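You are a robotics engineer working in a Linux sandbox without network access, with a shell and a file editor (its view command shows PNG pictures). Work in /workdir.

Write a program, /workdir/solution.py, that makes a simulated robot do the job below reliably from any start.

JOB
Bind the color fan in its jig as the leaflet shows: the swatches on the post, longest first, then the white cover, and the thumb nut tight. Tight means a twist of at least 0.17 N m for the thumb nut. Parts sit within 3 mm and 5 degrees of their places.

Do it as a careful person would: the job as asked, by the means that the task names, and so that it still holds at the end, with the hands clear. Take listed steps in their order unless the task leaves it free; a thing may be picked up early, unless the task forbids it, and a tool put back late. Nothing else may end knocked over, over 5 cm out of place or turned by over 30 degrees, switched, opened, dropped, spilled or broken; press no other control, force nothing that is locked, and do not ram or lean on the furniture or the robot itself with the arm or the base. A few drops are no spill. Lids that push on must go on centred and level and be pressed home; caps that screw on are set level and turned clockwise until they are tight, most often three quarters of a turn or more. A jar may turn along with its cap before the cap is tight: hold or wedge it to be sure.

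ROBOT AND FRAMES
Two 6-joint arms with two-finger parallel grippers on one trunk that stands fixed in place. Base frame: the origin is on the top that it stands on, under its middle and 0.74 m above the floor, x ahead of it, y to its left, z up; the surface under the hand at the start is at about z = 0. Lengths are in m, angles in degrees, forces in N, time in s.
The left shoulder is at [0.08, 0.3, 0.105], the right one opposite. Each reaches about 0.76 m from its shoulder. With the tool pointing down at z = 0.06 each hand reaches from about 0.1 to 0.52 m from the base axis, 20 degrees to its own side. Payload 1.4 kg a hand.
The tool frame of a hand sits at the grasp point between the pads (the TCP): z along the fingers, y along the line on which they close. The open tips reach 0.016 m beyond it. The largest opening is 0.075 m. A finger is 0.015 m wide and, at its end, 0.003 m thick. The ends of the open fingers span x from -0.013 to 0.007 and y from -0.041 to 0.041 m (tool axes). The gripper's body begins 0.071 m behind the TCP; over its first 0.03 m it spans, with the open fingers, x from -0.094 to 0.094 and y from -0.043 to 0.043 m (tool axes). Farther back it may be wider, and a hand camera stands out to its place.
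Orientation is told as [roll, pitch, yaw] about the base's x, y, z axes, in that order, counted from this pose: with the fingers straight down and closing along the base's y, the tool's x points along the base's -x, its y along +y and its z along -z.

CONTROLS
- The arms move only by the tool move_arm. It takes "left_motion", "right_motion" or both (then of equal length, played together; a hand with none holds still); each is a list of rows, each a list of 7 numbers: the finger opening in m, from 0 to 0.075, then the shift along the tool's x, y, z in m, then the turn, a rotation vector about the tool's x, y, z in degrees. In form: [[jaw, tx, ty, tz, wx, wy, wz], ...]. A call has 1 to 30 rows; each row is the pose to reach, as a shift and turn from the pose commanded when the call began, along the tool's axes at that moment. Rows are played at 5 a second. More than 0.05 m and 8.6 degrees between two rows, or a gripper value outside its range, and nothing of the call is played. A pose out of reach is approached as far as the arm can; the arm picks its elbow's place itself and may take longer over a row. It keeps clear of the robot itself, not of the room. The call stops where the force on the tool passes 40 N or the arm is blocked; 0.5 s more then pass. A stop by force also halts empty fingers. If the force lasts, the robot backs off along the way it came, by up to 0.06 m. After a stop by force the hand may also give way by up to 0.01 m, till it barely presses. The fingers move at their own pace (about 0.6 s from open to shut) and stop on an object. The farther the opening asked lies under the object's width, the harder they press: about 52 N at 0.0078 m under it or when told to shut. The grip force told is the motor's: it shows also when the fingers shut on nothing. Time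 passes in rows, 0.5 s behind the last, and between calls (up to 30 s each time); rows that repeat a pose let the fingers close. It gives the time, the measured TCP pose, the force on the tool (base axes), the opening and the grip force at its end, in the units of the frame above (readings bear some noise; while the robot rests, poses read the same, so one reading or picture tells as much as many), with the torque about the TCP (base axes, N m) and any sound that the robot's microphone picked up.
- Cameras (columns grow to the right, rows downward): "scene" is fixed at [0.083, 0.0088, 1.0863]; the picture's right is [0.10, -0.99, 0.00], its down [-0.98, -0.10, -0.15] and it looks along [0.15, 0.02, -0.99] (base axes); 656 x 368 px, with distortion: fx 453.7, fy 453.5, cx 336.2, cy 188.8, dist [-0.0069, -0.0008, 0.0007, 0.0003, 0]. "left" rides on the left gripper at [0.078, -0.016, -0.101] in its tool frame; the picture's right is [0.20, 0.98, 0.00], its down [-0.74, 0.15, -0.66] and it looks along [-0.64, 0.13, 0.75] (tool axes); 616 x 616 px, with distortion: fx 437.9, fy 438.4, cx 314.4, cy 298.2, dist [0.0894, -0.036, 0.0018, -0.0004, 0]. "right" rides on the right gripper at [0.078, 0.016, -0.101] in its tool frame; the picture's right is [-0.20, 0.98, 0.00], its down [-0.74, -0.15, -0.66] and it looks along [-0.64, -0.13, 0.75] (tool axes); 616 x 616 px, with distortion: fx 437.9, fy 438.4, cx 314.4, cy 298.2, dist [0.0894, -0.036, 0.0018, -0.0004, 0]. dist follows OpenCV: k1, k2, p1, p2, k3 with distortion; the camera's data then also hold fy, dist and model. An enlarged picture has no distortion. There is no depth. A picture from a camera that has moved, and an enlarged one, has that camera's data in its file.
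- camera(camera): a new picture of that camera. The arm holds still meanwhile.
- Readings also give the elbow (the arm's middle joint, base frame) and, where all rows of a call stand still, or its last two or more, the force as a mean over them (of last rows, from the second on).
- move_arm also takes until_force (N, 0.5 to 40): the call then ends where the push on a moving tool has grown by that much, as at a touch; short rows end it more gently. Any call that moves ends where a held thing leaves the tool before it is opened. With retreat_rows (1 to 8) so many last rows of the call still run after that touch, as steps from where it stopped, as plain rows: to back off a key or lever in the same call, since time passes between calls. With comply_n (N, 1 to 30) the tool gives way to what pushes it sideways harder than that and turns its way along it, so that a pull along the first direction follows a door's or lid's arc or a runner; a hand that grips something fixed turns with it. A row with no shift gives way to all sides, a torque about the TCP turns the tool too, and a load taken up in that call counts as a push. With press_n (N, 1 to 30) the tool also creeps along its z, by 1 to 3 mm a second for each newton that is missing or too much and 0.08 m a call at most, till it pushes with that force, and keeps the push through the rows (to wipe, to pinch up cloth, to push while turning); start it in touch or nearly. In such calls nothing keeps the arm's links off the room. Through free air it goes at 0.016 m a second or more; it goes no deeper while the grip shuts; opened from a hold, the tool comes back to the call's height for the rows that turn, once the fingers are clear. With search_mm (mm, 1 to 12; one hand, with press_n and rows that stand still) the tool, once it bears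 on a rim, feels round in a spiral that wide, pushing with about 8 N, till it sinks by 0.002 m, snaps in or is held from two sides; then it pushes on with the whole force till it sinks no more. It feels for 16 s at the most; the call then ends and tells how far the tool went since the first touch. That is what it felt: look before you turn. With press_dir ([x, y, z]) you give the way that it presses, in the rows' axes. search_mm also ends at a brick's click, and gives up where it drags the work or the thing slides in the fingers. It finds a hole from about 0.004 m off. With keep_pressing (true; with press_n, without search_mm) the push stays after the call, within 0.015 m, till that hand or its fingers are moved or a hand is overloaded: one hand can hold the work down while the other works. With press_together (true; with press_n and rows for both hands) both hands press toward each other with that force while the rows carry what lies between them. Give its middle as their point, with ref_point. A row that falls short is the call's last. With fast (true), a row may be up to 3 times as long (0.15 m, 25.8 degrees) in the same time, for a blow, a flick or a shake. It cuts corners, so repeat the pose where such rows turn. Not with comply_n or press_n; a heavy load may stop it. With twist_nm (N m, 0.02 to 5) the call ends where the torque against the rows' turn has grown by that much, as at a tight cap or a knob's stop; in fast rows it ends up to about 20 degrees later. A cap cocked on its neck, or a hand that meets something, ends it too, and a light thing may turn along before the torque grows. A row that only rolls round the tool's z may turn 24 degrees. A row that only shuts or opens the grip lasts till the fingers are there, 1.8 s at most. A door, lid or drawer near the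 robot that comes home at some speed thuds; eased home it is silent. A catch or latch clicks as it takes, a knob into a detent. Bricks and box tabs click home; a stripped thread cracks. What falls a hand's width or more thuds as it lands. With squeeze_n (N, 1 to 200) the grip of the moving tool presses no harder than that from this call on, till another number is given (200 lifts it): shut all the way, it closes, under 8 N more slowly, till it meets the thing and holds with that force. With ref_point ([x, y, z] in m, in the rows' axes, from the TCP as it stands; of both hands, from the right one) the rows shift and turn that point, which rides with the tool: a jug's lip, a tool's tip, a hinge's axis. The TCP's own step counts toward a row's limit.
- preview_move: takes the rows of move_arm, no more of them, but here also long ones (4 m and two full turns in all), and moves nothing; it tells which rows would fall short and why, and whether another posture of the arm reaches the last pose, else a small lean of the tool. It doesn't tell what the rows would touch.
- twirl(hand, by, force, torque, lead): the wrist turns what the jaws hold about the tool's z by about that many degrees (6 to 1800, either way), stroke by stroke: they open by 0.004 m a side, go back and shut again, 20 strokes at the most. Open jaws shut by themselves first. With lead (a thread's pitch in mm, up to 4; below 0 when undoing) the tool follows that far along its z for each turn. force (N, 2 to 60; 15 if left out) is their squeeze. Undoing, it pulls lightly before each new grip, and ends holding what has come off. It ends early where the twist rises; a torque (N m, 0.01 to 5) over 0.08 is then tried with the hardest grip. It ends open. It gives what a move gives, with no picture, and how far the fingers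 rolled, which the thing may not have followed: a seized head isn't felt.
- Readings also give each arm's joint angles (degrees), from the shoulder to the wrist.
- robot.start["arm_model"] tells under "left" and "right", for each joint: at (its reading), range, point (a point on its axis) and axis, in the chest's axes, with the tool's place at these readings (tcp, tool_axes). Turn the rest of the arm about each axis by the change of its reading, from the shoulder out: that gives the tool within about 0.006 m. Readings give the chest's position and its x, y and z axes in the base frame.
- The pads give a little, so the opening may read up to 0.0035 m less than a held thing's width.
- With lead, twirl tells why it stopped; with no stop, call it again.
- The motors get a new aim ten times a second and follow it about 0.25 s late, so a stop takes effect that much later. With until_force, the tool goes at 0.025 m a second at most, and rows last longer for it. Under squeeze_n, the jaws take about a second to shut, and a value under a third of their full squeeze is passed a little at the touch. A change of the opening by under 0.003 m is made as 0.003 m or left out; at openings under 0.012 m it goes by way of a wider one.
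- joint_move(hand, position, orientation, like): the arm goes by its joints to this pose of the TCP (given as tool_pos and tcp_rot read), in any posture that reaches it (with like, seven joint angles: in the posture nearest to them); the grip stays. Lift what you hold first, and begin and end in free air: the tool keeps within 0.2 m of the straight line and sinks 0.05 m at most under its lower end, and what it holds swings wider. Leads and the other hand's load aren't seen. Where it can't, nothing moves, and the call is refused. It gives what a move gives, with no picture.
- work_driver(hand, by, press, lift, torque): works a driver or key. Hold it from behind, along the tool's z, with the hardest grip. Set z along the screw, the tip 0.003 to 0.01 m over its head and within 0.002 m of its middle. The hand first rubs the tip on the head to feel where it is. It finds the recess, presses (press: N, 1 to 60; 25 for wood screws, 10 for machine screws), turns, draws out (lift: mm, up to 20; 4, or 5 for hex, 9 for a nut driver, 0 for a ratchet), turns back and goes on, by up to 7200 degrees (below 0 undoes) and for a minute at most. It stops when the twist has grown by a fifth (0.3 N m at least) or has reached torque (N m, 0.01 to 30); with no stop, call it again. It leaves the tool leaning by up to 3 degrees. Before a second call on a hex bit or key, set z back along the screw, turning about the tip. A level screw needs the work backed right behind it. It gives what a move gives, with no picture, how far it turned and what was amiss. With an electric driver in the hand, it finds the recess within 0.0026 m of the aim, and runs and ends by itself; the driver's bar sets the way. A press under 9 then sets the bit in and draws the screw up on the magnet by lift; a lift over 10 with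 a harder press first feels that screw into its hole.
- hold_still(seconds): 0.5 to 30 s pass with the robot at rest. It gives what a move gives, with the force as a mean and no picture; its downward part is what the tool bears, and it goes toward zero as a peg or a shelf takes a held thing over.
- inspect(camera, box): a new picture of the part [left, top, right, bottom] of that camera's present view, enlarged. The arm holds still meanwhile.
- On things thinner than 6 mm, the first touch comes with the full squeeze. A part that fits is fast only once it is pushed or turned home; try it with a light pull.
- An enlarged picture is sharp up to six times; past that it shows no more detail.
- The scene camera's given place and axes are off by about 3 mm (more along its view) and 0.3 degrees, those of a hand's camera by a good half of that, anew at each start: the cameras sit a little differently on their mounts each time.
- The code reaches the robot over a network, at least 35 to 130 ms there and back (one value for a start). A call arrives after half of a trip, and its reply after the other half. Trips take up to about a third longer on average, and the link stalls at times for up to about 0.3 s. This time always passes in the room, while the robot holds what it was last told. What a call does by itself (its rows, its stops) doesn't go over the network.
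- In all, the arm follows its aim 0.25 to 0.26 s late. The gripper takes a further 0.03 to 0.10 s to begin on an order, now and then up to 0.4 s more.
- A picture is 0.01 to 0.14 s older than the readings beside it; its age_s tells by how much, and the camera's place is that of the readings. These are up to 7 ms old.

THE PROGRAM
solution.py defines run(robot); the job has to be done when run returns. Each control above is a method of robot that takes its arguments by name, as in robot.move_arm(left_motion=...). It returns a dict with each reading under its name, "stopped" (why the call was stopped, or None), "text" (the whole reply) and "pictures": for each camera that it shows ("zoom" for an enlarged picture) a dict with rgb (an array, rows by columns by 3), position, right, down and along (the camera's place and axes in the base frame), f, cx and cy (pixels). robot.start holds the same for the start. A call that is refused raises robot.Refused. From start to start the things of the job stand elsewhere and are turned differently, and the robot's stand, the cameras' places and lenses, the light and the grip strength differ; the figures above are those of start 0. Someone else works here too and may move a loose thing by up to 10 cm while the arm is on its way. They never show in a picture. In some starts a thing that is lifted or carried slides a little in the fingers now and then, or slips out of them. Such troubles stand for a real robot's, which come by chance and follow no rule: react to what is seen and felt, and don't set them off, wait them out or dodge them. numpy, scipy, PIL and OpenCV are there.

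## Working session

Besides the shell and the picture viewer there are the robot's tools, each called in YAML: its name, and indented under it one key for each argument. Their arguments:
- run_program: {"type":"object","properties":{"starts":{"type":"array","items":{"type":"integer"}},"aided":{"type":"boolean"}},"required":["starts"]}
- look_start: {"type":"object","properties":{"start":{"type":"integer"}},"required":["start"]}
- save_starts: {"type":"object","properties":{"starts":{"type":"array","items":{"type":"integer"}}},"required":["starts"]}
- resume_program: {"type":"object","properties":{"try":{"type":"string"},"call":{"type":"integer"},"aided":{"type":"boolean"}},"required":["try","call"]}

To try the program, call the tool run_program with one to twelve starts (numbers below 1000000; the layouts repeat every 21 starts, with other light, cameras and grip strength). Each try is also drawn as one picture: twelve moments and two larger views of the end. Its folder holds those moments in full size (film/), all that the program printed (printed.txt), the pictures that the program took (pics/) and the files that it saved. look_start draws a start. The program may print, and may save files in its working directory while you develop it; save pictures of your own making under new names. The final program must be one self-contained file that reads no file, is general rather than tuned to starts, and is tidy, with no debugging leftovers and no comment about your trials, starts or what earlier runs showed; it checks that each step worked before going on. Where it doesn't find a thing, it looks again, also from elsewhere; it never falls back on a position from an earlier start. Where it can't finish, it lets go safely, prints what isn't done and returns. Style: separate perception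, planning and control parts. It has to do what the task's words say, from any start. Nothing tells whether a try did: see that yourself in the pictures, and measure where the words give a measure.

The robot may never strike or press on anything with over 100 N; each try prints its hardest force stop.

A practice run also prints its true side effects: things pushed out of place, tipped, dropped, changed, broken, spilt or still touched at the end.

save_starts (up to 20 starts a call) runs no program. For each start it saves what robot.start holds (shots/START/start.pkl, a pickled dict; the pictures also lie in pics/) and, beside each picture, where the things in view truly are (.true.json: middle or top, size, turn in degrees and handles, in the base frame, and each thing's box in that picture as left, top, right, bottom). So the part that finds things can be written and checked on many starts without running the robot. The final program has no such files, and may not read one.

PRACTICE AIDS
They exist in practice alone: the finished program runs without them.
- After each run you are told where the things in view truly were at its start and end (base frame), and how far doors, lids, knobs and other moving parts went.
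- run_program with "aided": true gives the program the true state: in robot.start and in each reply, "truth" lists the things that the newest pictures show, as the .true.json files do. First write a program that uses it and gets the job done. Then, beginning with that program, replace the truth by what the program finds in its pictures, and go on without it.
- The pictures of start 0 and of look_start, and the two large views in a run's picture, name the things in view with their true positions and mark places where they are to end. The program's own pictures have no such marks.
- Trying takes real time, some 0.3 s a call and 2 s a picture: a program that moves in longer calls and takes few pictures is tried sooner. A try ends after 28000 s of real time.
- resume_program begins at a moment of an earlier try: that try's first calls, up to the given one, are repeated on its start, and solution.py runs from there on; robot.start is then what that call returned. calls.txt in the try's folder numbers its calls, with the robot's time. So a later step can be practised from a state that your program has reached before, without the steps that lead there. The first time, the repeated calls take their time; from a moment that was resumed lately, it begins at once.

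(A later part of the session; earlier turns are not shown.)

View /workdir/m.png

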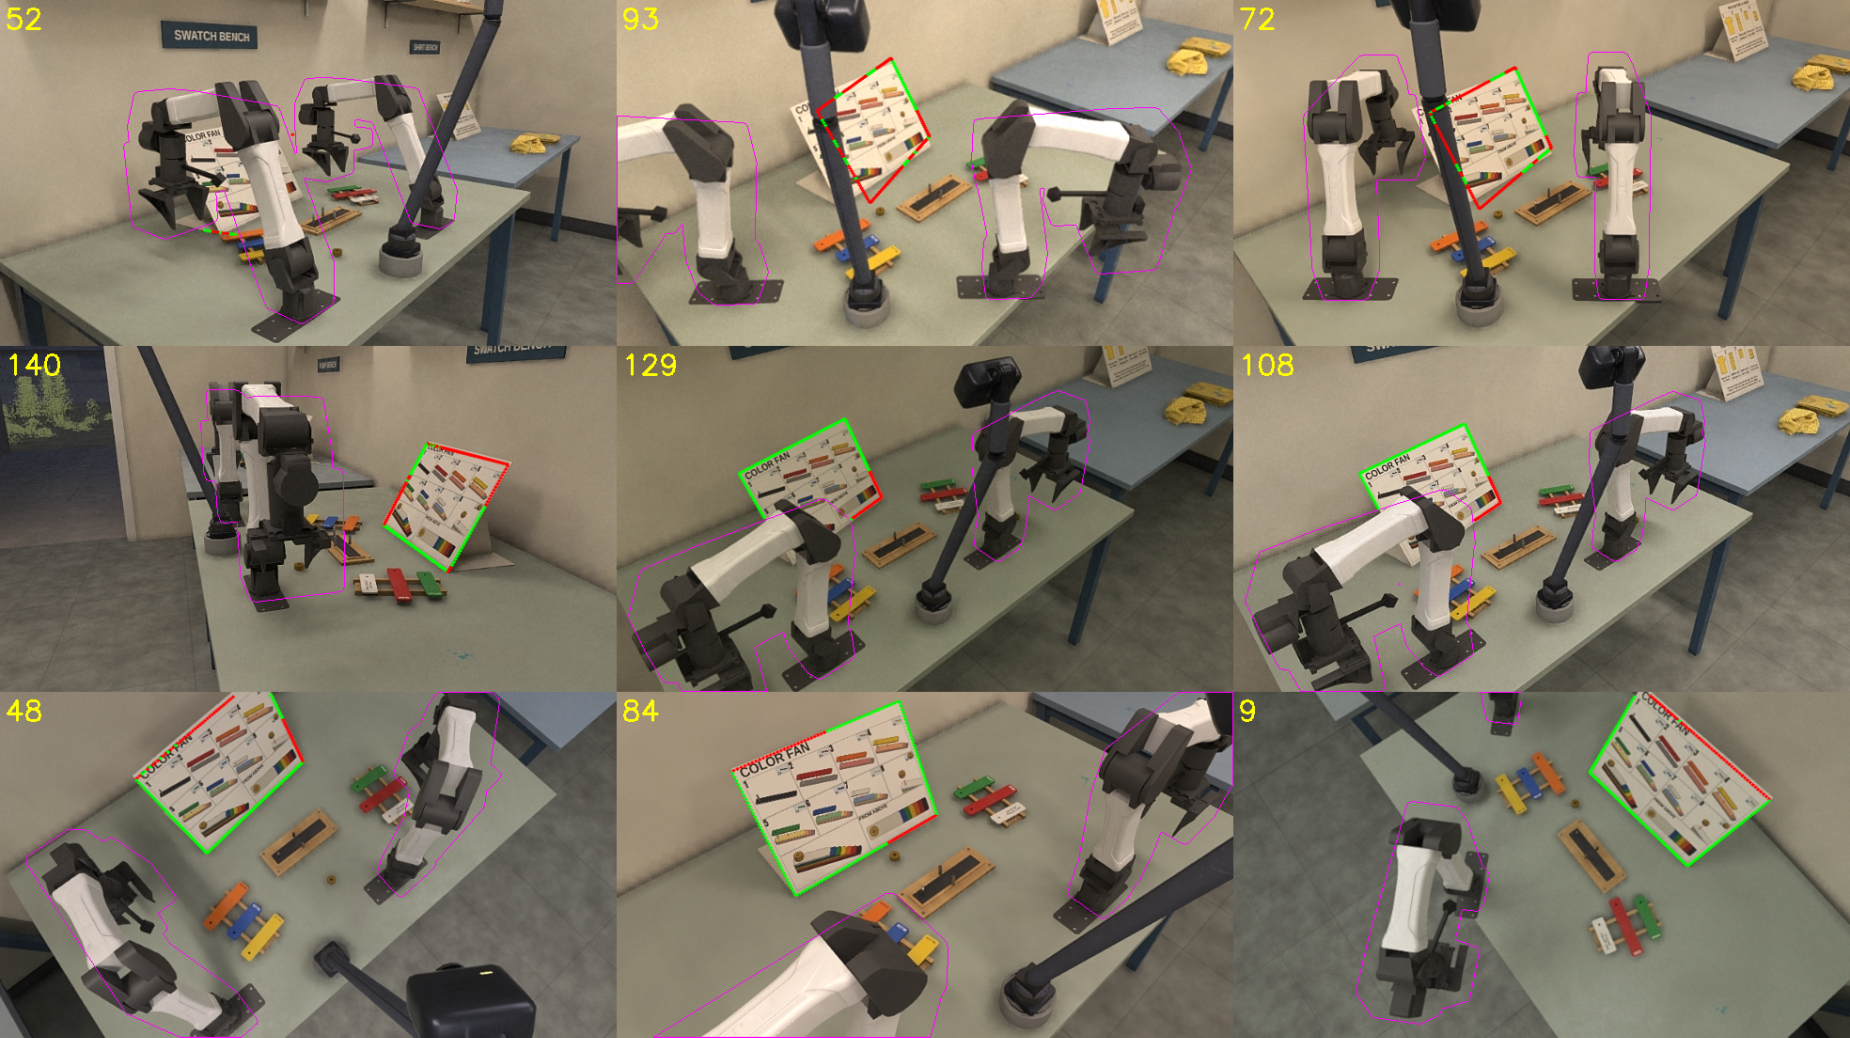

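```bash
cd /workdir; wc -l dev/p*.py; cat dev/p1_common.py dev/p3_outline.py dev/p3b_map.py
```

```text
   106 dev/p1_common.py
   108 dev/p1b_shapes.py
   178 dev/p2_fit.py
   363 dev/p3_outline.py
   213 dev/p3b_map.py
   131 dev/p4_arm.py
   359 dev/p5_plan.py
   213 dev/p6_hand.py
   408 dev/p7_job.py
  2079 total
"""Bind a color fan: swatches and cover onto the post of the jig, then the thumb nut.

The file has four parts: geometry, perception, planning and control.
Lengths are in metres; angles are in degrees where nothing else is said.
Poses are 4 x 4 matrices; a_in_b is the pose of a in the frame of b.
"""
import functools
import heapq
import itertools
from collections import namedtuple

import cv2
import numpy as np
from scipy.spatial.transform import Rotation

# --------------------------------------------------------------------------------------
# Geometry
# --------------------------------------------------------------------------------------

X, Y, Z = np.eye(3)
FINGERS_DOWN = np.diag([-1.0, 1.0, -1.0, 1.0])


def frame(rotation=np.eye(3), position=(0, 0, 0)):
    pose = np.eye(4)
    pose[:3, :3], pose[:3, 3] = rotation, position
    return pose


def shift(x=0.0, y=0.0, z=0.0):
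    return frame(position=(x, y, z))


def turn(axis, degrees):
    return frame(Rotation.from_rotvec(np.asarray(axis) * np.radians(degrees)).as_matrix())


def flat(position, yaw):
    """A level pose."""
    return shift(*position) @ turn(Z, yaw)


def inverse(pose):
    return frame(pose[:3, :3].T, -pose[:3, :3].T @ pose[:3, 3])


def carry(pose, points):
    return np.asarray(points) @ pose[:3, :3].T + pose[:3, 3]


def from_step(step):
    """The pose given by a shift and a rotation vector in radians."""
    return frame(Rotation.from_rotvec(step[3:]).as_matrix(), step[:3])


def to_step(pose):
    return np.r_[pose[:3, 3], Rotation.from_matrix(pose[:3, :3]).as_rotvec()]


def gap_between(a, b):
    """Distance and angle between two poses."""
    step = to_step(inverse(a) @ b)
    return np.linalg.norm(step[:3]), np.degrees(np.linalg.norm(step[3:]))


def blend(a, b, share):
    return a @ from_step(to_step(inverse(a) @ b) * share)


def yaw_of(pose):
    return np.degrees(np.arctan2(pose[1, 0], pose[0, 0]))


def lean_of(pose):
    """Angle between the pose's z and the vertical."""
    return np.degrees(np.arccos(np.clip(pose[2, 2], -1, 1)))


def wrap(degrees):
    return (degrees + 180) % 360 - 180


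def unit(vectors):
    return vectors / np.maximum(np.linalg.norm(vectors, axis=-1, keepdims=True), 1e-12)


def box_corners(xs, ys, zs):
    return np.array(list(itertools.product(xs, ys, zs)), float)


def circle(radius, count=24):
    angles = np.linspace(0, 2 * np.pi, count, endpoint=False)
    return radius * np.c_[np.cos(angles), np.sin(angles), np.zeros(count)]


def spread(position, tilt, yaw):
    """Covariance of a pose: position in metres (one number or three), angles in degrees."""
    return np.diag(np.r_[np.ones(3) * position, np.radians([tilt, tilt, yaw])] ** 2)


def in_axes_of(pose, covariance):
    """A covariance that is given along the map's axes, along those of a pose."""
    axes = np.kron(np.eye(2), pose[:3, :3])
    return axes.T @ covariance @ axes


# --------------------------------------------------------------------------------------
# Perception: colours and outlines of the things
# --------------------------------------------------------------------------------------

# Hue, its tolerance and the range of saturation, with the table's colour counted as grey.
TINTS = {"red": (0, 11, 0.42, 1.1), "orange": (20, 8, 0.60, 1.1), "yellow": (45, 9, 0.50, 1.1),
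         "green": (129, 35, 0.25, 1.1), "blue": (227, 30, 0.35, 1.1),
         "brass": (39, 10, 0.50, 1.1), "wood": (30, 11, 0.27, 0.62)}


def ramp(values, middle, width):
    return np.clip(0.5 + (values - middle) / width, 0, 1)


def hsv_of(colours):
    rows = np.ascontiguousarray(colours, np.float32).reshape(-1, 1, 3)
    return np.moveaxis(cv2.cvtColor(rows, cv2.COLOR_RGB2HSV).reshape(colours.shape), -1, 0)


def evidence(name, colours, darkest=0.2):
    """From 0 to 1, how well colours (relative to the table's) suit a named one."""
    hue, saturation, value = hsv_of(colours)
    if name == "white":  # brighter than the table, and less green
        rosy = np.minimum(colours[..., 0], colours[..., 2]) / np.maximum(colours[..., 1], 0.01) - 1
        return ramp(value + 3 * np.clip(rosy, -0.02, 0.04), 1.2, 0.16) * ramp(-saturation, -0.22, 0.1)
    if name == "black":
        return ramp(-value, -0.65, 0.2) * ramp(-saturation, -0.35, 0.1)
    middle, tolerance, least, most = TINTS[name]
    return ramp(-np.abs(wrap(hue - middle)), -tolerance, 0.5 * tolerance) * ramp(value, darkest, 0.1) \
        * ramp(saturation, least, 0.12) * ramp(-saturation, -most, 0.12)


def woodiness(colours):
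    return (colours[..., 0] - colours[..., 2]) / 100


def greyness(colours):
    return 3 * colours.min(-1) / (colours.max(-1) + 5) + colours.min(-1) / 100


def darkness(colours):
    return -2 * np.log(colours.mean(-1) + 5)


def contrast(colours):
    """The measure that best parts the two sides of the edge near the middle of each row."""
    middle = colours.shape[1] // 2
    change = colours[:, middle - 9:middle - 3].mean(1) - colours[:, middle + 4:middle + 10].mean(1)
    size = np.linalg.norm(change, axis=1, keepdims=True)
    return np.einsum("ijk,ik->ij", colours, unit(change) / np.maximum(size, 35.0))


def fingertip_outline(gap):
    """The edges of the two fingertips that the hand's own camera sees, in the tool's frame."""
    edges = []
    for side in (-1, 1):
        for out, *ends in [(1, (0.0055, 0.0032, 0.014), (0.0062, 0.0048, 0.002)),
                           (-1, (0.004, 0, TIP), (-0.004, 0, TIP)),
                           (-1, (-0.0066, 0, 0.0145), (-0.0195, 0, 0.0))]:
            start, end = (np.array(ends) + gap / 2 * Y) * [1, side, 1]
            edges.append(line_edges("finger", start, end, out * side * Y, darkness, 0.0012))
    return lambda eye, reach: edges


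def jig_outline(eye, reach):
    """The edges of the jig's wood: round the plate, the pocket and the screws; and the pins' tops."""
    def sides(xs, y):
        return [(np.array([xs[0], -y, 0]), np.array([xs[0], y, 0]), -X),
                (np.array([xs[1], -y, 0]), np.array([xs[1], y, 0]), X),
                (np.array([xs[0], y, 0]), np.array([xs[1], y, 0]), Y),
                (np.array([xs[0], -y, 0]), np.array([xs[1], -y, 0]), -Y)]

    edges = []
    for start, end, out in sides(PLATE_X, PLATE_Y):
        height = PLATE_BEVEL if (eye - start) @ out > 0 else PLATE_TOP - PLATE_BEVEL
        ray = unit(np.array([(eye - start) @ out, eye[2] - height]))
        offset = height * Z + PLATE_BEVEL * ((ray[1] - 1) * out - ray[0] * Z)
        edges.append(line_edges("end" if out[0] else "side", start + offset, end + offset, out,
                                woodiness, 0.002 if out[0] else 0.003))
    for start, end, out in sides(POCKET_X, POCKET_Y):
        edges.append(line_edges("pocket", start + POCKET_TOP * Z, end + POCKET_TOP * Z, -out,
                                woodiness, 0.002 if out[0] else 0.004))
    if reach < 0.004:
        edges += [ring_edges("end", at, 0.004, woodiness, inward=True) for at in SCREWS]
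    if reach < 0.0015:
        edges += [ring_edges("pin", pin + PIN_TOP * Z, PIN_TOP_RADIUS, contrast) for pin in PINS]
    elif reach < 0.004:
        edges += [ring_edges("pin", pin + PIN_TOP * Z, PIN_TOP_RADIUS, greyness) for pin in PINS]
    return edges


def leaflet_outline(table):
    """The foot and the lower halves of the sides of the leaflet's board."""
    def paper(colours):
        return evidence("white", colours / table)

    half, (x, z) = LEAFLET_WIDTH / 2, np.multiply(LEAFLET_TOP, 0.6)
    edges = [line_edges("foot", (0, -half, 0), (0, half, 0), -X, paper, 0.008)]
    edges += [line_edges("side", (0, side * half, 0), (x, side * half, z), side * Y, paper, 0.005)
              for side in (-1, 1)]
    return lambda eye, reach: edges


def meets_drum(eye, points, drum):
    """Whether the lines from the eye through these points meet a drum that stands on the z axis."""
    rays = points - eye + 1e-9
    nearest = -(rays[:, :2] @ eye[:2]) / np.sum(rays[:, :2] ** 2, 1)
    limits = np.sort((np.array([drum.low, drum.high]) - eye[2]) / rays[:, 2:], 1)
    return np.linalg.norm(eye[:2] + np.clip(nearest, *limits.T)[:, None] * rays[:, :2], axis=1) < drum.radius


def nut_outline(table):
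    """The nut's silhouette from any side, found by its colour; from close by also its inner edges.

    From a low angle its flat faces look pale, so that the colour does not tell their edges.
    """
    def tint(colours):
        return evidence(NUT.colour, colours / table, 0.1)

    def outline(eye, reach):
        fine, edges = reach < 0.0015, []
        measure, near = contrast if fine else tint, WHEEL if eye[2] > NUT.foot else COLLAR
        for drum, other, height, face in ((WHEEL, COLLAR, WHEEL.high, Z), (WHEEL, COLLAR, WHEEL.low, -Z),
                                          (COLLAR, WHEEL, COLLAR.low, -Z)):
            ring = ring_edges("side", height * Z, drum.radius, measure, count=int(drum.radius / 0.00023))
            view = unit(eye - ring.points)
            on_side, on_face = np.sum(view * ring.outward, 1), view @ face
            overlaps = meets_drum(eye, ring.points, other)
            ring = ring._replace(outward=unit(ring.outward + face))
            is_border = ((on_side > 0) != (on_face > 0)) & ~overlaps
            edges.append(some_edges(ring, is_border & (fine | (on_face < 0) | (on_face > 0.45))))
            if fine:
                is_brink = (on_face > 0.08) & np.where(overlaps, drum is near, on_side > 0.18)
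                edges.append(some_edges(ring, is_brink)._replace(name="brink"))
        for (drum, other), side in itertools.product(((WHEEL, COLLAR), (COLLAR, WHEEL)), (-1, 1)):
            out = side * unit(np.cross(Z, eye))
            line = line_edges("side", drum.radius * out + drum.low * Z, drum.radius * out + drum.high * Z, out, measure)
            edges.append(some_edges(line, ~meets_drum(eye, line.points, other)))
        for height, face, radius in ((NUT.height, Z, HOLE_RADIUS), (0.0, -Z, COLLAR_BORE)):
            if fine and unit(eye - height * Z) @ face > 0.08:
                edges.append(ring_edges("hole", height * Z, radius, contrast, True, 24))
        return edges
    return outline


def swatch_outline(part, table):
    """A swatch's silhouette, found by its colour; from close by also its top face and its hole."""
    def tint(colours):
        if part.colour == "white":
            return 3 * np.log(colours.min(-1) + 10)
        return evidence(part.colour, colours / table, 0.1)

    points, outward = rim_of(part)
    along = np.cross(Z, outward)
    ends = np.abs(outward[:, 0]) > 0.5
    top = points + part.height * Z

    def outline(eye, reach):
        facing = np.sum(unit(eye - points) * outward, 1)
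        fine = reach < 0.0015
        rim = Edges("side", np.where(facing[:, None] > 0, points, top), along, outward, contrast if fine else tint)
        edges = [some_edges(rim, ~ends), some_edges(rim, ends)._replace(name="end")]
        if fine:
            edges.append(some_edges(Edges("brink", top, along, outward, contrast), facing > 0.5))
            if unit(eye - part.height * Z)[2] > 0.08:
                edges.append(ring_edges("hole", part.height * Z, HOLE_RADIUS, contrast, True, 24))
        return edges
    return outline


def part_outline(part, table):
    return nut_outline(table) if part is NUT else swatch_outline(part, table)


def colour_share(picture, part, pose, table):
    """The share of a part that has the part's colour, of what is in view."""
    points, outward = rim_of(part)
    inner = carry(pose, points - 0.004 * outward + (part.foot + part.height) / 2 * Z)
    pixels = picture.pixels(inner)
    seen = picture.shows(pixels) & (inner[:, 2] > 0.02)
    if seen.sum() < 8:
        return 0.0
    colours = picture.colours(pixels[seen]) / table
    if part.colour == "white":
        _, saturation, value = hsv_of(colours)
        return np.mean((saturation < 0.25) & (value > 0.5))
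    return evidence(part.colour, colours, 0.1).mean()


# --------------------------------------------------------------------------------------
# Perception: finding things from above
# --------------------------------------------------------------------------------------

class TopView:
    """Pictures laid onto a square of a level plane, in colours relative to the table's."""

    def __init__(self, pictures, tables, centre, reach, pitch):
        self.pitch, self.height = pitch, centre[2]
        self.corner = np.array(centre[:2]) - reach
        steps = np.arange(0, 2 * reach, pitch)
        grid = np.dstack([*np.meshgrid(steps, steps), 0 * np.add.outer(steps, steps)])
        grid += [*self.corner, self.height]
        self.colours = np.ones(grid.shape, np.float32)
        self.seen = np.zeros(grid.shape[:2], bool)
        for picture, table in zip(pictures, tables):
            points = carry(inverse(picture.pose), grid)
            pixels = picture.pixels(points)
            fresh = picture.shows(pixels) & (points[..., 2] > 0.02) & ~self.seen
            self.colours[fresh] = picture.colours(pixels)[fresh] / table
            self.seen |= fresh

    def cells(self, points):
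        return (np.asarray(points)[..., :2] - self.corner) / self.pitch

    def sample(self, layer, points):
        cells = self.cells(points).astype(np.float32).reshape(-1, points.shape[-2], 2)
        found = cv2.remap(layer.astype(np.float32), cells, None, cv2.INTER_LINEAR)
        return found.reshape(points.shape[:-1])

    def ignore(self, points):
        """Count the convex area round these points as not seen."""
        mask = np.ones(self.seen.shape, np.uint8)
        cv2.fillConvexPoly(mask, cv2.convexHull(np.rint(self.cells(points)).astype(np.int32)), 0)
        self.seen &= mask > 0

    def layer(self, name):
        """The evidence for a colour; white is told against the brightness round about."""
        colours = self.colours
        if name == "white":
            _, saturation, value = hsv_of(colours)
            grey = np.where(self.seen & (saturation < 0.2), value, 1.0)
            light = cv2.medianBlur(np.clip(100 * grey, 30, 255).astype(np.uint8),
                                   int(0.045 / self.pitch) * 2 + 1)
            colours = colours * (100 / light)[..., None]
        return evidence(name, colours) * self.seen

    def match(self, patches, yaws, within=None):
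        """The best place for a pattern of (layer, (x0, x1, y0, y1), weight) rectangles."""
        size = int(max(np.hypot(max(-x0, x1), max(-y0, y1)) for _, (x0, x1, y0, y1), _ in patches)
                   / self.pitch) + 2
        top, left, bottom, right = within or (0, 0, *self.seen.shape)
        x, y = np.meshgrid(*[np.arange(-size, size + 1) * self.pitch] * 2)
        layers = {id(layer): np.pad(layer.astype(np.float32), size)[top:bottom + 2 * size, left:right + 2 * size]
< truncated lines 361-397 >
..."""
    yaw = yaw_of(view.match(patches, np.arange(0, 180, 9), window)[1])
    return view.match(patches, yaw + np.arange(-6, 7, 1.0), window)


def find_part(view, part):
    """A score and the level pose of a part whose top lies about in the view's plane."""
    layer = view.layer(part.colour)
    fits = (2 * layer - 1) * view.seen
    x, y = part.length / 2, part.width / 2
    area = part.length * part.width
    if part is NUT:
        gap, band = 0.018, 0.026
        alone = [(layer, (-band, band, -band, band), -0.5 / (band ** 2 - gap ** 2)),
                 (layer, (-gap, gap, -gap, gap), 0.5 / (band ** 2 - gap ** 2))]
        cores = [(fits, (-0.0095, 0.0095, -half, half), 0.25 / 0.0095 / half) for half in (0.0095, 0.006)]
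        matches = [view.match([core] + alone, range(0, 180, 30), window)  # lying flat, or on its rim
                   for core in cores for window in view.blobs(layer, 0.25 * area, 0.01)]
    else:
        patches = [(fits, (-x, x, -y, y), 1 / area),
                   (layer, (-x - 0.012, x + 0.012, -y - 0.012, y + 0.012), -1 / area),
                   (layer, (-x - 0.002, x + 0.002, -y - 0.002, y + 0.002), 1 / area)]
        matches = [match_anywhere(view, patches, w) for w in view.blobs(layer, 0.15 * area, 0.04)]
    score, middle = best_of(matches, 0.3)
    if middle is None:
        return 0.0, None
    poses = [middle @ turn(Z, yaw) @ shift(part.back - x, 0, view.height - part.height)
             for yaw in (0, 180)]
    return score, max(poses, key=lambda pose: hole_score(view, layer, pose))


def hole_score(view, layer, pose):
    """How much a spot near the pose's origin looks like a hole; 0.3 where it is not seen."""
    centres = carry(pose, box_corners(np.arange(-0.004, 0.0041, 0.001), (-0.002, 0, 0.002), (0,)))
    if view.sample(view.seen, centres).min() < 0.5:
        return 0.3
    shade = layer * ramp(hsv_of(view.colours)[2] / np.median(
        view.sample(hsv_of(view.colours)[2], centres[:, None] + circle(0.008))), 0.7, 0.4)
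    ring = view.sample(shade, centres[:, None] + circle(0.007))
    core = view.sample(shade, centres[:, None] + circle(0.0015, 6))
    return (np.percentile(ring, 15, axis=1) - core.mean(1)).max()


def find_jig(view):
    """The jig's pose, from a view at the height of its pocket; None if it is not seen."""
    wood, black = view.layer("wood"), view.layer("black")
    fits = (2 * wood - 1) * view.seen
    x, y = np.ptp(PLATE_X) / 2, PLATE_Y
    pocket = np.array([-1, 1, 0, 0]) * np.ptp(POCKET_X) / 2 + np.array([0, 0, -1, 1]) * POCKET_Y
    area = 4 * x * y
    patches = [(fits, (-x, x, -y, y), 1 / area), (fits, pocket, -1 / area), (black, pocket, 1 / area),
               (wood, (-x - 0.02, x + 0.02, -y - 0.02, y + 0.02), -1 / area),
               (wood, (-x - 0.006, x + 0.006, -y - 0.006, y + 0.006), 1 / area)]
    _, middle = best_of([match_anywhere(view, patches, w) for w in view.blobs(wood, 0.1 * area, 0.03)], 0.3)
    if middle is None:
        return None
    jig = middle @ shift(-np.mean(PLATE_X))
    return max(jig, jig @ END_FOR_END, key=lambda pose: post_score(view, pose))


def post_score(view, jig):
    """How much the back cover's black is broken round the place of the post."""
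    points = carry(jig, box_corners(np.arange(-0.011, 0.021, 0.001), np.arange(-0.012, 0.0121, 0.001), (0,)))
    if view.sample(view.seen, points).mean() < 0.9:
        return 0.1
    value = view.sample(hsv_of(view.colours)[2], points)
    return np.ptp(np.percentile(value, [1, 99])) / np.median(value) - 0.2


def find_leaflet(view):
    """The leaflet's pose, from a view of the table; None if its foot is not seen."""
    white = evidence("white", view.colours) * view.seen
    paper = (2 * np.maximum(white, ramp(hsv_of(view.colours)[1], 0.3, 0.1) * 0.8) - 1) * view.seen
    half = LEAFLET_WIDTH / 2
    patches = [(paper, (0, 0.02, -half, half), 0.4), (paper, (0.02, 0.15, -half, half), 0.3),
               (paper, (-0.02, 0, -half, half), -0.3), (white, (-0.10, -0.02, -half, half), -1.0),
               (white, (0, 0.02, half, half + 0.03), -0.06), (white, (0, 0.02, -half - 0.03, -half), -0.06)]
    patches = [(layer, (x0, x1, y0, y1), weight / (x1 - x0) / (y1 - y0))
               for layer, (x0, x1, y0, y1), weight in patches]
    matches = [view.match(patches, [yaw]) for yaw in np.arange(-80, 81, 2.0)]
    facing = [(score, pose) for score, pose in matches if unit(pose[:3, 3]) @ pose[:3, 0] > 0.3]
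    return best_of(facing, 0.4)[1]


# --------------------------------------------------------------------------------------
# Perception: measuring things
# --------------------------------------------------------------------------------------

ROUGH = (0.018, 0.012, 0.008, 0.005, 0.003, 0.002, 0.001, 0.001)
COARSE = (0.008, 0.005, 0.003, 0.002, 0.001, 0.001)
FINE = (0.003, 0.002, 0.001, 0.0007)


def tiles_of(picture):
    """Regions of the scene camera's picture that, enlarged, show the arms' reach at 0.8 px a millimetre."""
    size = np.array(picture.rgb.shape[1::-1])
    points = carry(inverse(picture.pose), box_corners((0.02, 0.75), (-0.75, 0.55), (0,)))
    pixels = np.clip(picture.pixels(points), 0, size)
    low, high = pixels.min(0), pixels.max(0)
    tile = size / np.clip(800 * points[:, 2].mean() / picture.focal[0], 1, 6)
    starts = [np.linspace(a, b - width, int(np.ceil((b - a) / width - 0.1))) if b - a > width else [max(0, b - width)]
              for a, b, width in zip(low, high, tile)]
    return [[int(u), int(v), int(u + tile[0]), int(v + tile[1])] for u, v in itertools.product(*starts)]


def measure_mount(picture, mount, gap):
    """The camera's true pose in the tool's frame, from an enlarged picture of the fingertips."""
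    fit = fit_outline(picture, fingertip_outline(gap), inverse(mount), spread(0.0015, 0.03, 0.03),
                      (0.004, 0.002, 0.001, 0.0005))
    return inverse(fit.pose) if agreement(fit) > 0.6 else mount


def measure_leaflet(pictures, tables):
    """The leaflet's pose from pictures of the scene camera; None if it is not seen."""
    guess = find_leaflet(TopView(pictures, tables, (0.3, 0, 0), 0.8, 0.005))
    if guess is None:
        return None
    fits = [(fit_outline(picture, leaflet_outline(table), inverse(picture.pose) @ guess,
                         spread((0.01, 0.02, 0.001), 0.2, 2), (0.03, 0.015, 0.008, 0.004)), picture)
            for picture, table in zip(pictures, tables)]
    fit, picture = min(fits, key=lambda pair: np.trace(pair[0].covariance[:2, :2]))
    pose = picture.pose @ fit.pose
    return flat((*pose[:2, 3], 0), yaw_of(pose))


def measure_part(picture, part, guess, covariance, reaches=FINE, hidden=None):
    """Fit a part near a guess. Both poses are in the map's frame."""
    outline = part_outline(part, picture.table_colour)
    fit = fit_outline(picture, outline, inverse(picture.pose) @ guess, covariance, reaches, hidden=hidden)
    return fit._replace(pose=picture.pose @ fit.pose)


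def measure_nut(picture, guess):
    """Fit the nut near a guess, in whichever way it may lie there."""
    def rating(fit):
        return sum(fit.found.values()) - 0.6 * sum(fit.expected.values())

    place, from_middle = shift(*carry(guess, middle_of(NUT))), shift(*-middle_of(NUT))
    turns = [(0, 0), (0, 180), *itertools.product(range(0, 360, 30), (50, 90))]
    poses = [guess] + [place @ turn(Z, yaw) @ turn(Y, lean) @ from_middle for yaw, lean in turns]
    fits = sorted((measure_part(picture, NUT, pose, spread(0.008, 8, 4), COARSE) for pose in poses), key=rating)[-4:]
    fits += [measure_part(picture, NUT, pose, spread(0.003, 4, 4), (0.0014, 0.001, 0.001, 0.0007))
             for pose in poses[:3] + [fit.pose for fit in fits]]
    return max(fits, key=rating)


def is_plain(picture, part, fit):
    """Whether the picture bears out a fit: the sides, an end or the hole, and the colour."""
    colour = colour_share(picture, part, inverse(picture.pose) @ fit.pose, picture.table_colour)
    if part is NUT:
        return agreement(fit) > 0.65 and colour > 0.6
    return agreement(fit, "side") > 0.55 and max(agreement(fit, "end"), agreement(fit, "hole")) > 0.5 and colour > 0.4


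def track_part(picture, part, pose, doubt, reaches=FINE):
    """Fit a part where it is expected, or failing that a little way off. None if it is not seen there."""
    fits = (measure_part(picture, part, pose, *search) for search in ((doubt, reaches), (spread(0.008, 8, 4), COARSE)))
    return next((fit for fit in fits if is_plain(picture, part, fit)), None)


def has_moved(picture, before, after):
    """Whether two poses of a part differ in what a picture tells well: across the view, and in their turn."""
    across = np.cross(unit(before[:3, 3] - picture.pose[:3, 3]), (after - before)[:3, 3])
    return np.linalg.norm(across) > 0.0006 or gap_between(before, after)[1] > 1.5


def region_round(picture, point, size):
    """A square region of the picture round a point of the map."""
    limit = np.array(picture.rgb.shape[1::-1]) - size
    corner = np.clip(picture.pixels(carry(inverse(picture.pose), point)) - size / 2, 0, limit).astype(int)
    return [*corner.tolist(), *(corner + size).tolist()]


def measure_jig(picture, guess, covariance, stack, reaches=FINE, hidden=None):
    """Fit the jig near a guess; None if too little of it is seen there."""
    bodies = [body_of(part) + part.seat * Z for part in stack]
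    fits = []
    for along in reaches[0] * np.array([0, -1, 1, -2, 2]):
        fits.append(fit_outline(picture, jig_outline, inverse(picture.pose) @ guess @ shift(along),
                                covariance, reaches, bodies, hidden))
        if agreement(fits[-1], "end", "pin") > 0.8:
            break
    fit = max(fits, key=lambda fit: agreement(fit, "end", "pin"))
    ends = sum(fit.expected.get(kind, 0) for kind in ("end", "pin"))
    if agreement(fit) < 0.6 or sum(fit.found.values()) < 25 or (ends > 15 and agreement(fit, "end", "pin") < 0.5):
        return None
    return fit._replace(pose=picture.pose @ fit.pose)


# --------------------------------------------------------------------------------------
# Perception: the map
# --------------------------------------------------------------------------------------

class Map:
    """Where the things were last seen."""

    def __init__(self):
        self.jig = self.leaflet = None
        self.loose = {}   # parts that are not on the post yet, with their poses
        self.rests = {}   # the poses in which swatches lay on the drying rests
        self.stack = []   # parts on the post
        self.nut_height = POST_TOP  # the least that the nut has had on the post

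    @property
    def nut_is_threaded(self):
        return self.nut_height < NUT.seat + 0.004

    def is_on_post(self, part, pose):
        """Whether a part in this pose has the post in its hole."""
        if part is NUT and self.nut_is_threaded:
            return True
        x, y, z = carry(inverse(self.jig), pose[:3, 3])
        return np.hypot(x, y) < 0.006 and z < entry_of(part) and lean_of(pose) < 15

    def add_to_stack(self, part):
        self.stack.append(part)
        del self.loose[part]

    def hide_leaflet(self, picture):
        if self.leaflet is not None:
            picture.hide([carry(self.leaflet, leaflet_body())], 0.01)

    def read_overview(self, pictures):
        """Take in pictures of the scene camera; where they overlap, the earlier ones count."""
        tables = [np.median([picture.table_colour for picture in pictures], 0)] * len(pictures)
        if self.leaflet is None:
            self.leaflet = measure_leaflet(pictures, tables)
        for picture in pictures:
            self.hide_leaflet(picture)
        self.read_view(TopView(pictures, tables, (0.3, 0, 0.015), 0.8, 0.0015))

    def read_picture(self, picture):
        """Take in a picture of a hand's camera."""
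        self.hide_leaflet(picture)
        eye, ray = picture.pose[:3, 3], picture.pose[:3, 2]
        centre = eye + ray * eye[2] / max(-ray[2], 0.7)
        self.read_view(TopView([picture], [picture.table_colour], (*centre[:2], 0.015), 0.3, 0.0015))

    def read_view(self, view):
        if self.jig is None:
            self.jig = find_jig(view)
        for part in PARTS:
            if part in self.stack:
                continue
            score, pose = self.match(view, part)
            if score > 0.6:
                self.loose[part] = shift(z=(0 if part is NUT else RAIL_TOP) - pose[2, 3]) @ pose
                if part is not NUT:
                    self.rests.setdefault(part, self.loose[part])

    def match(self, view, part):
        """find_part; the search for the nut leaves out the swatches whose colours are like brass."""
        if part is NUT:
            for swatch in (swatch for swatch in SWATCHES if swatch.colour in ("orange", "yellow")):
                pose, margin = (self.jig, 0.008) if swatch in self.stack else (self.loose.get(swatch), 0.022)
                if pose is not None:
                    points, outward = rim_of(swatch)
                    view.ignore(carry(pose, points + margin * outward))
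        return find_part(view, part)

    def locate(self, picture, part):
        """Look for a part round its last place, lying at any height or leaning. Gives a Fit or None."""
        self.hide_leaflet(picture)
        last = self.loose[part]
        centre = carry(last, middle_of(part))

        def guesses():
            yield last
            for height in (last[2, 3], 0.0, 0.014, 0.028, 0.042):
                view = TopView([picture], [picture.table_colour], (*centre[:2], height + part.height), 0.18, 0.0012)
                yield self.match(view, part)[1]

        fits = []
        for pose in guesses():
            if pose is not None:
                fit = measure_nut(picture, pose) if part is NUT \
                    else measure_part(picture, part, pose, spread(0.008, 8, 4), COARSE)
                if is_plain(picture, part, fit):
                    fits.append(fit)
                    if agreement(fit) > 0.9 and agreement(fit, "hole") > 0.5:
                        break
        return max(fits, key=lambda fit: agreement(fit) - gap_between(fit.pose, at_rest(part, fit.pose))[1] / 200,
                   default=None)

    def note_part(self, part, pose):
        """Keep a measured pose. Tells whether the part lies flat on the table or on a rest."""
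        rest = at_rest(part, pose)
        height = ((pose - rest) @ shift(*middle_of(part)))[2, 3]
        support = RAIL_TOP if height > RAIL_TOP / 2 and part is not NUT else 0.0
        lies_flat = gap_between(pose, rest)[1] < (12 if part is NUT else 4) and -0.012 < height - support < 0.007 \
            and not self.is_on_post(part, pose)
        self.loose[part] = shift(z=support) @ rest if lies_flat else pose
        if lies_flat and support:
            self.rests[part] = self.loose[part]
        return lies_flat
```

```bash
cd /workdir; cat dev/q5.py dev/q6.py dev/q7.py dev/q3.py dev/q2.py
```

```text
exec(open('/workdir/dev/q4.py').read().split("if __name__=='__main__':\n    ims")[0].replace('def layers','def layers_'))
def print_votes(picture):
    light = (picture.rgb / picture.table_colour).min(2) + 0.01
    size = (int(0.02 * picture.focal[0] / np.linalg.norm(picture.pose[:3, 3] - (0.5, 0, 0.1))) * 2 + 1,) * 2
    paper = cv2.morphologyEx(light, cv2.MORPH_CLOSE, np.ones(size))
    ink = cv2.blur(np.minimum(1 - light / paper, 0.3), size)
    printed = ramp(paper, 1.12, 0.2) * ramp(ink, 0.04, 0.03)
    return cv2.blur(np.where(picture.hidden, printed / 2, 2 * printed - 1), size).astype(np.float32)
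def find_leaflet2(pictures):
    face = np.array([(up * LEAFLET_TOP[0], across * LEAFLET_WIDTH, up * LEAFLET_TOP[1])
                     for up in np.linspace(0.05, 0.95, 8) for across in np.linspace(-0.46, 0.46, 11)])
    votes = [print_votes(picture) for picture in pictures]
    normal = unit(np.array([-LEAFLET_TOP[1], 0, LEAFLET_TOP[0]]))
    def best(places, yaws):
        def scores(yaw):
            total = 0
            for picture, vote in zip(pictures, votes):
                points = carry(inverse(picture.pose), places[:, None] + carry(turn(Z, yaw), face))
                areas = np.maximum((picture.pose[:3, 3] - places) @ carry(turn(Z, yaw), normal), 0)[:, None] / np.maximum(points[..., 2], 0.1) ** 3
                total = total + np.array([cv2.remap(vote, picture.pixels(points).astype(np.float32), None, cv2.INTER_LINEAR) * areas, areas]).sum(2)
            return total
        table = np.array([scores(yaw) for yaw in yaws])
        i, j = np.unravel_index(table[:, 0].argmax(), table[:, 0].shape)
        return table[i, 0, j] / table[i, 1, j], places[j], yaws[i]
    _, place, yaw = best(box_corners(np.arange(0.2, 0.8, 0.02), np.arange(-0.6, 0.6, 0.02), (0,)), np.arange(-80, 81, 5))
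    steps = np.arange(-0.04, 0.041, 0.004)
    score, place, yaw = best(place + box_corners(steps, steps, (0,)), yaw + np.arange(-8, 9))
    return score, flat(place, yaw)
def outline2(eye,reach):
    def bright(c): return 3*np.log(c.min(-1)+10)
    half,(x,z)=LEAFLET_WIDTH/2,LEAFLET_TOP; up=unit(np.array([x,0,z]))
    return [line_edges("foot",(0,-half,0),(0,half,0),-up,bright,0.008),line_edges("top",(x,-half,z),(x,half,z),up,bright,0.008)]+[line_edges("side",(0,s*half,0),(x,s*half,z),s*Y,bright,0.008) for s in(-1,1)]
def err(L,p):
    if p is None or L is None: return None
    c=leaflet_body(); return np.abs(carry(inverse(L),carry(p,c))-c)[:,:2].max(0)*1e3
def one(s):
    p=start_picture(s); t=time.time(); sc,g=find_leaflet2([p]); t=time.time()-t; L=true_leaflet(s)
    old=measure_leaflet([p],[p.table_colour])
    f=fit_outline(p,outline2,inverse(p.pose)@g,spread((0.015,0.015,0.001),0.2,2),(0.025,0.015,0.008,0.004)); q=p.pose@f.pose; q=flat((*q[:2,3],0),yaw_of(q))
    f2=fit_outline(p,outline2,inverse(p.pose)@g,spread((0.015,0.015,0.001),0.2,2),(0.025,0.015,0.008,0.004),hidden=None) if 0 else None
    return s,sc,err(L,g),err(L,q),err(L,old) if old is not None else 'none',agreement(f),t,(st(g),st(q),old is not None and st(old))
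if __name__=='__main__':
    with Pool(2) as P: R=P.map(one,STARTS)
    K=[r for r in R if r[2] is not None]
    for k,lab in((2,'region'),(3,'outline'),(4,'old')):
        a=np.array([r[k] for r in K if not isinstance(r[k],str)]); print(lab,len(a),np.percentile(a,[50,90,97,100],axis=0).T.round(0).tolist())
    print('score',np.percentile([r[1] for r in R],[0,2,5,25,50]),'time',np.mean([r[6] for r in R]))
    for r in K:
        if max(r[3])>18 or r[1]<0.35 or isinstance(r[4],str) or max(r[4])>18: print(r[0],'%.2f'%r[1],r[2].round(),r[3].round(),r[4] if isinstance(r[4],str) else r[4].round(),'%.2f'%r[5])
    for r in R:
        if 0 and r[2] is None: print(r[0]%21,r[0],'%.2f'%r[1],r[7][1],r[7][2])
exec(open('/workdir/dev/q3.py').read().split("if __name__=='__main__':")[0])
def true_leaflet(s):
    o=TRUE[s%21].get('fan leaflet')
    return {6:flat((0.495,-0.126,0),8),8:flat((0.514,-0.225,0),-8),15:flat((0.476,-0.267,0),2)}[s%21] if o is None else flat((*o['centre'][:2],0),o['yaw']+90)@shift(-0.0965)
RUNS={}
for d in sorted(glob.glob('/workdir/runs/0*_start*')):
    k=int(os.path.basename(d)[:3])
    if k in(22,23,26,28,29,30,31) or k>=36:
        if os.path.exists(d+'/pics/001_scene.png'): RUNS[int(d.split('start')[1])]=d
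def overview(s):
    S=pickle.load(open(f'/workdir/shots/{s if s in STARTS else s%21}/start.pkl','rb')); arms={side:Arm(S['arm_model'][side],np.array(S['chest position'])) for side in('left','right')}
    sets=[]
    for f in sorted(glob.glob(RUNS[s]+'/pics/*.png'))[3:]:
        kind=f.split('_')[-1][:-4]
        if kind=='scene':
            if len(sets)==2: break
            sets.append([])
        elif kind!='zoom': break
        d=json.load(open(f[:-4]+'.json'))
        if sets[-1] and np.linalg.norm(np.array(d['position'])-sets[-1][-1].pose[:3,3])>0.01: break
        d['rgb']=cv2.imread(f)[...,::-1]; sets[-1].insert(max(0,len(sets[-1])-1),Picture(d))
    for k,ps in enumerate(sets):
        bodies=[b for side,a in arms.items() for b in a.bodies(PARKED if k else np.radians(np.array(S[side+'_joint angles'])[JOINTS]))]
        for p in ps: p.hide(bodies,0.008)
    return sets
def unpack(e):
    p=Picture.__new__(Picture); p.__dict__.update(e); p.rgb=e['rgb'].astype(np.float32); return p
if __name__=='__main__':
    print(len(RUNS),sorted(RUNS)); print([(s,[len(x) for x in overview(s)]) for s in (0,16,52,72,122)])
exec(open('/workdir/dev/q5.py').read().split("def one(s)")[0]); exec(open('/workdir/dev/q6.py').read().split("if __name__=='__main__':\n    print(len")[0].split('\n',1)[1])
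def one(s):
    a,b=overview(s); ps=[b[-1],a[-1]]; sc,g=find_leaflet2(ps); L=true_leaflet(s)
    allp=b+a; old=measure_leaflet(allp,[np.median([p.table_colour for p in allp],0)]*len(allp))
    fits=[(fit_outline(p,outline2,inverse(p.pose)@g,spread((0.015,0.015,0.001),0.2,2),(0.025,0.015,0.008,0.004)),p) for p in ps]
    f,p=max(fits,key=lambda x:sum(x[0].found.values())); q=p.pose@f.pose; q=flat((*q[:2,3],0),yaw_of(q))
    im=draw(p,f.pose,outline2,0.004); cv2.putText(im,str(s),(5,30),0,1,(0,255,255),2)
    return s,sc,err(L,g),err(L,q),err(L,old) if old is not None else 'none',f,im
if __name__=='__main__':
    with Pool(2) as P: K=P.map(one,sorted(RUNS))
    for k,lab in((2,'region'),(3,'outline'),(4,'old')):
        a=np.array([r[k] for r in K if not isinstance(r[k],str)]); print(lab,len(a),np.percentile(a,[50,90,97,100],axis=0).T.round(0).tolist())
    print('score',np.percentile([r[1] for r in K],[0,2,5,25,50]))
    for r in K:
        if max(r[3])>18 or r[1]<0.35 or isinstance(r[4],str) or max(r[4])>18: print(r[0],'%.2f'%r[1],r[2].round(),r[3].round(),r[4] if isinstance(r[4],str) else r[4].round(),r[5].found,r[5].expected)
    sheet([r[6] for r in sorted(K,key=lambda r:-max(r[3]))[:9]],3)
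for f in('p1_common','p1b_shapes','p2_fit','p3_outline','p3b_map','p4_arm','p5_plan','dbg'): exec(open(f'/workdir/dev/{f}.py').read())
import json,glob,time
from multiprocessing import Pool
STARTS=sorted(int(x) for x in os.listdir('/workdir/shots'))
TRUE={}
for s in STARTS:
    for f in glob.glob(f'/workdir/shots/{s}/pics/*.true.json'):
        t=json.load(open(f)); t=t if isinstance(t,list) else t.get('things',t)
        for o in t: TRUE.setdefault(s%21,{}).setdefault(o['name'],o)
def start_picture(s):
    S=pickle.load(open(f'/workdir/shots/{s}/start.pkl','rb')); p=Picture(S['pictures']['scene']); bodies=[]
    for side in('left','right'): bodies+=Arm(S['arm_model'][side],np.array(S['chest position'])).bodies(np.radians(np.array(S[side+'_joint angles'])[JOINTS]))
    p.hide(bodies,0.008); return p
if __name__=='__main__':
    print(TRUE[0]['fan leaflet'],TRUE[0]['red swatch'],list(TRUE[0]))
    print([(k,'fan leaflet' in v) for k,v in sorted(TRUE.items()) if 'fan leaflet' not in v])
exec(open('/workdir/dev/v.py').read().split("if __name__")[0])
def fs(f): return 'None' if f is None else '%.2f '%agreement(f)+' '.join('%s %d/%d'%(k[:2],f.found[k],f.expected[k]) for k in f.found)
run=rundir('031_start47'); S=pickle.load(open(run+'/states.pkl','rb')); jig=S[16]['world']['jig']; ims=[]
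for n in range(3):
    p,e=load(run,n)
    f=fit_outline(p,jig_outline,inverse(p.pose)@jig,spread(0.02,5,5),ROUGH)
    eye,ray=p.pose[:3,3],p.pose[:3,2]; c=carry(jig,(0.075,0,0))
    g=find_jig(TopView([p],[p.table_colour],(*c[:2],0.012),0.2,0.0015))
    print(n,fs(f),st(inverse(jig)@p.pose@f.pose),'| find',g is not None and st(inverse(jig)@g))
    im=draw(p,inverse(p.pose)@jig,jig_outline,col=(255,0,0)); ims.append(draw(p,f.pose,jig_outline,im=im))
    if g is not None:
        for q in(g,g@END_FOR_END):
            h=measure_jig(p,q,spread(0.02,5,5),[],ROUGH); print('     ',fs(h),h and st(inverse(jig)@h.pose))
    print('   table',p.table_colour)
sheet(ims,3)
```

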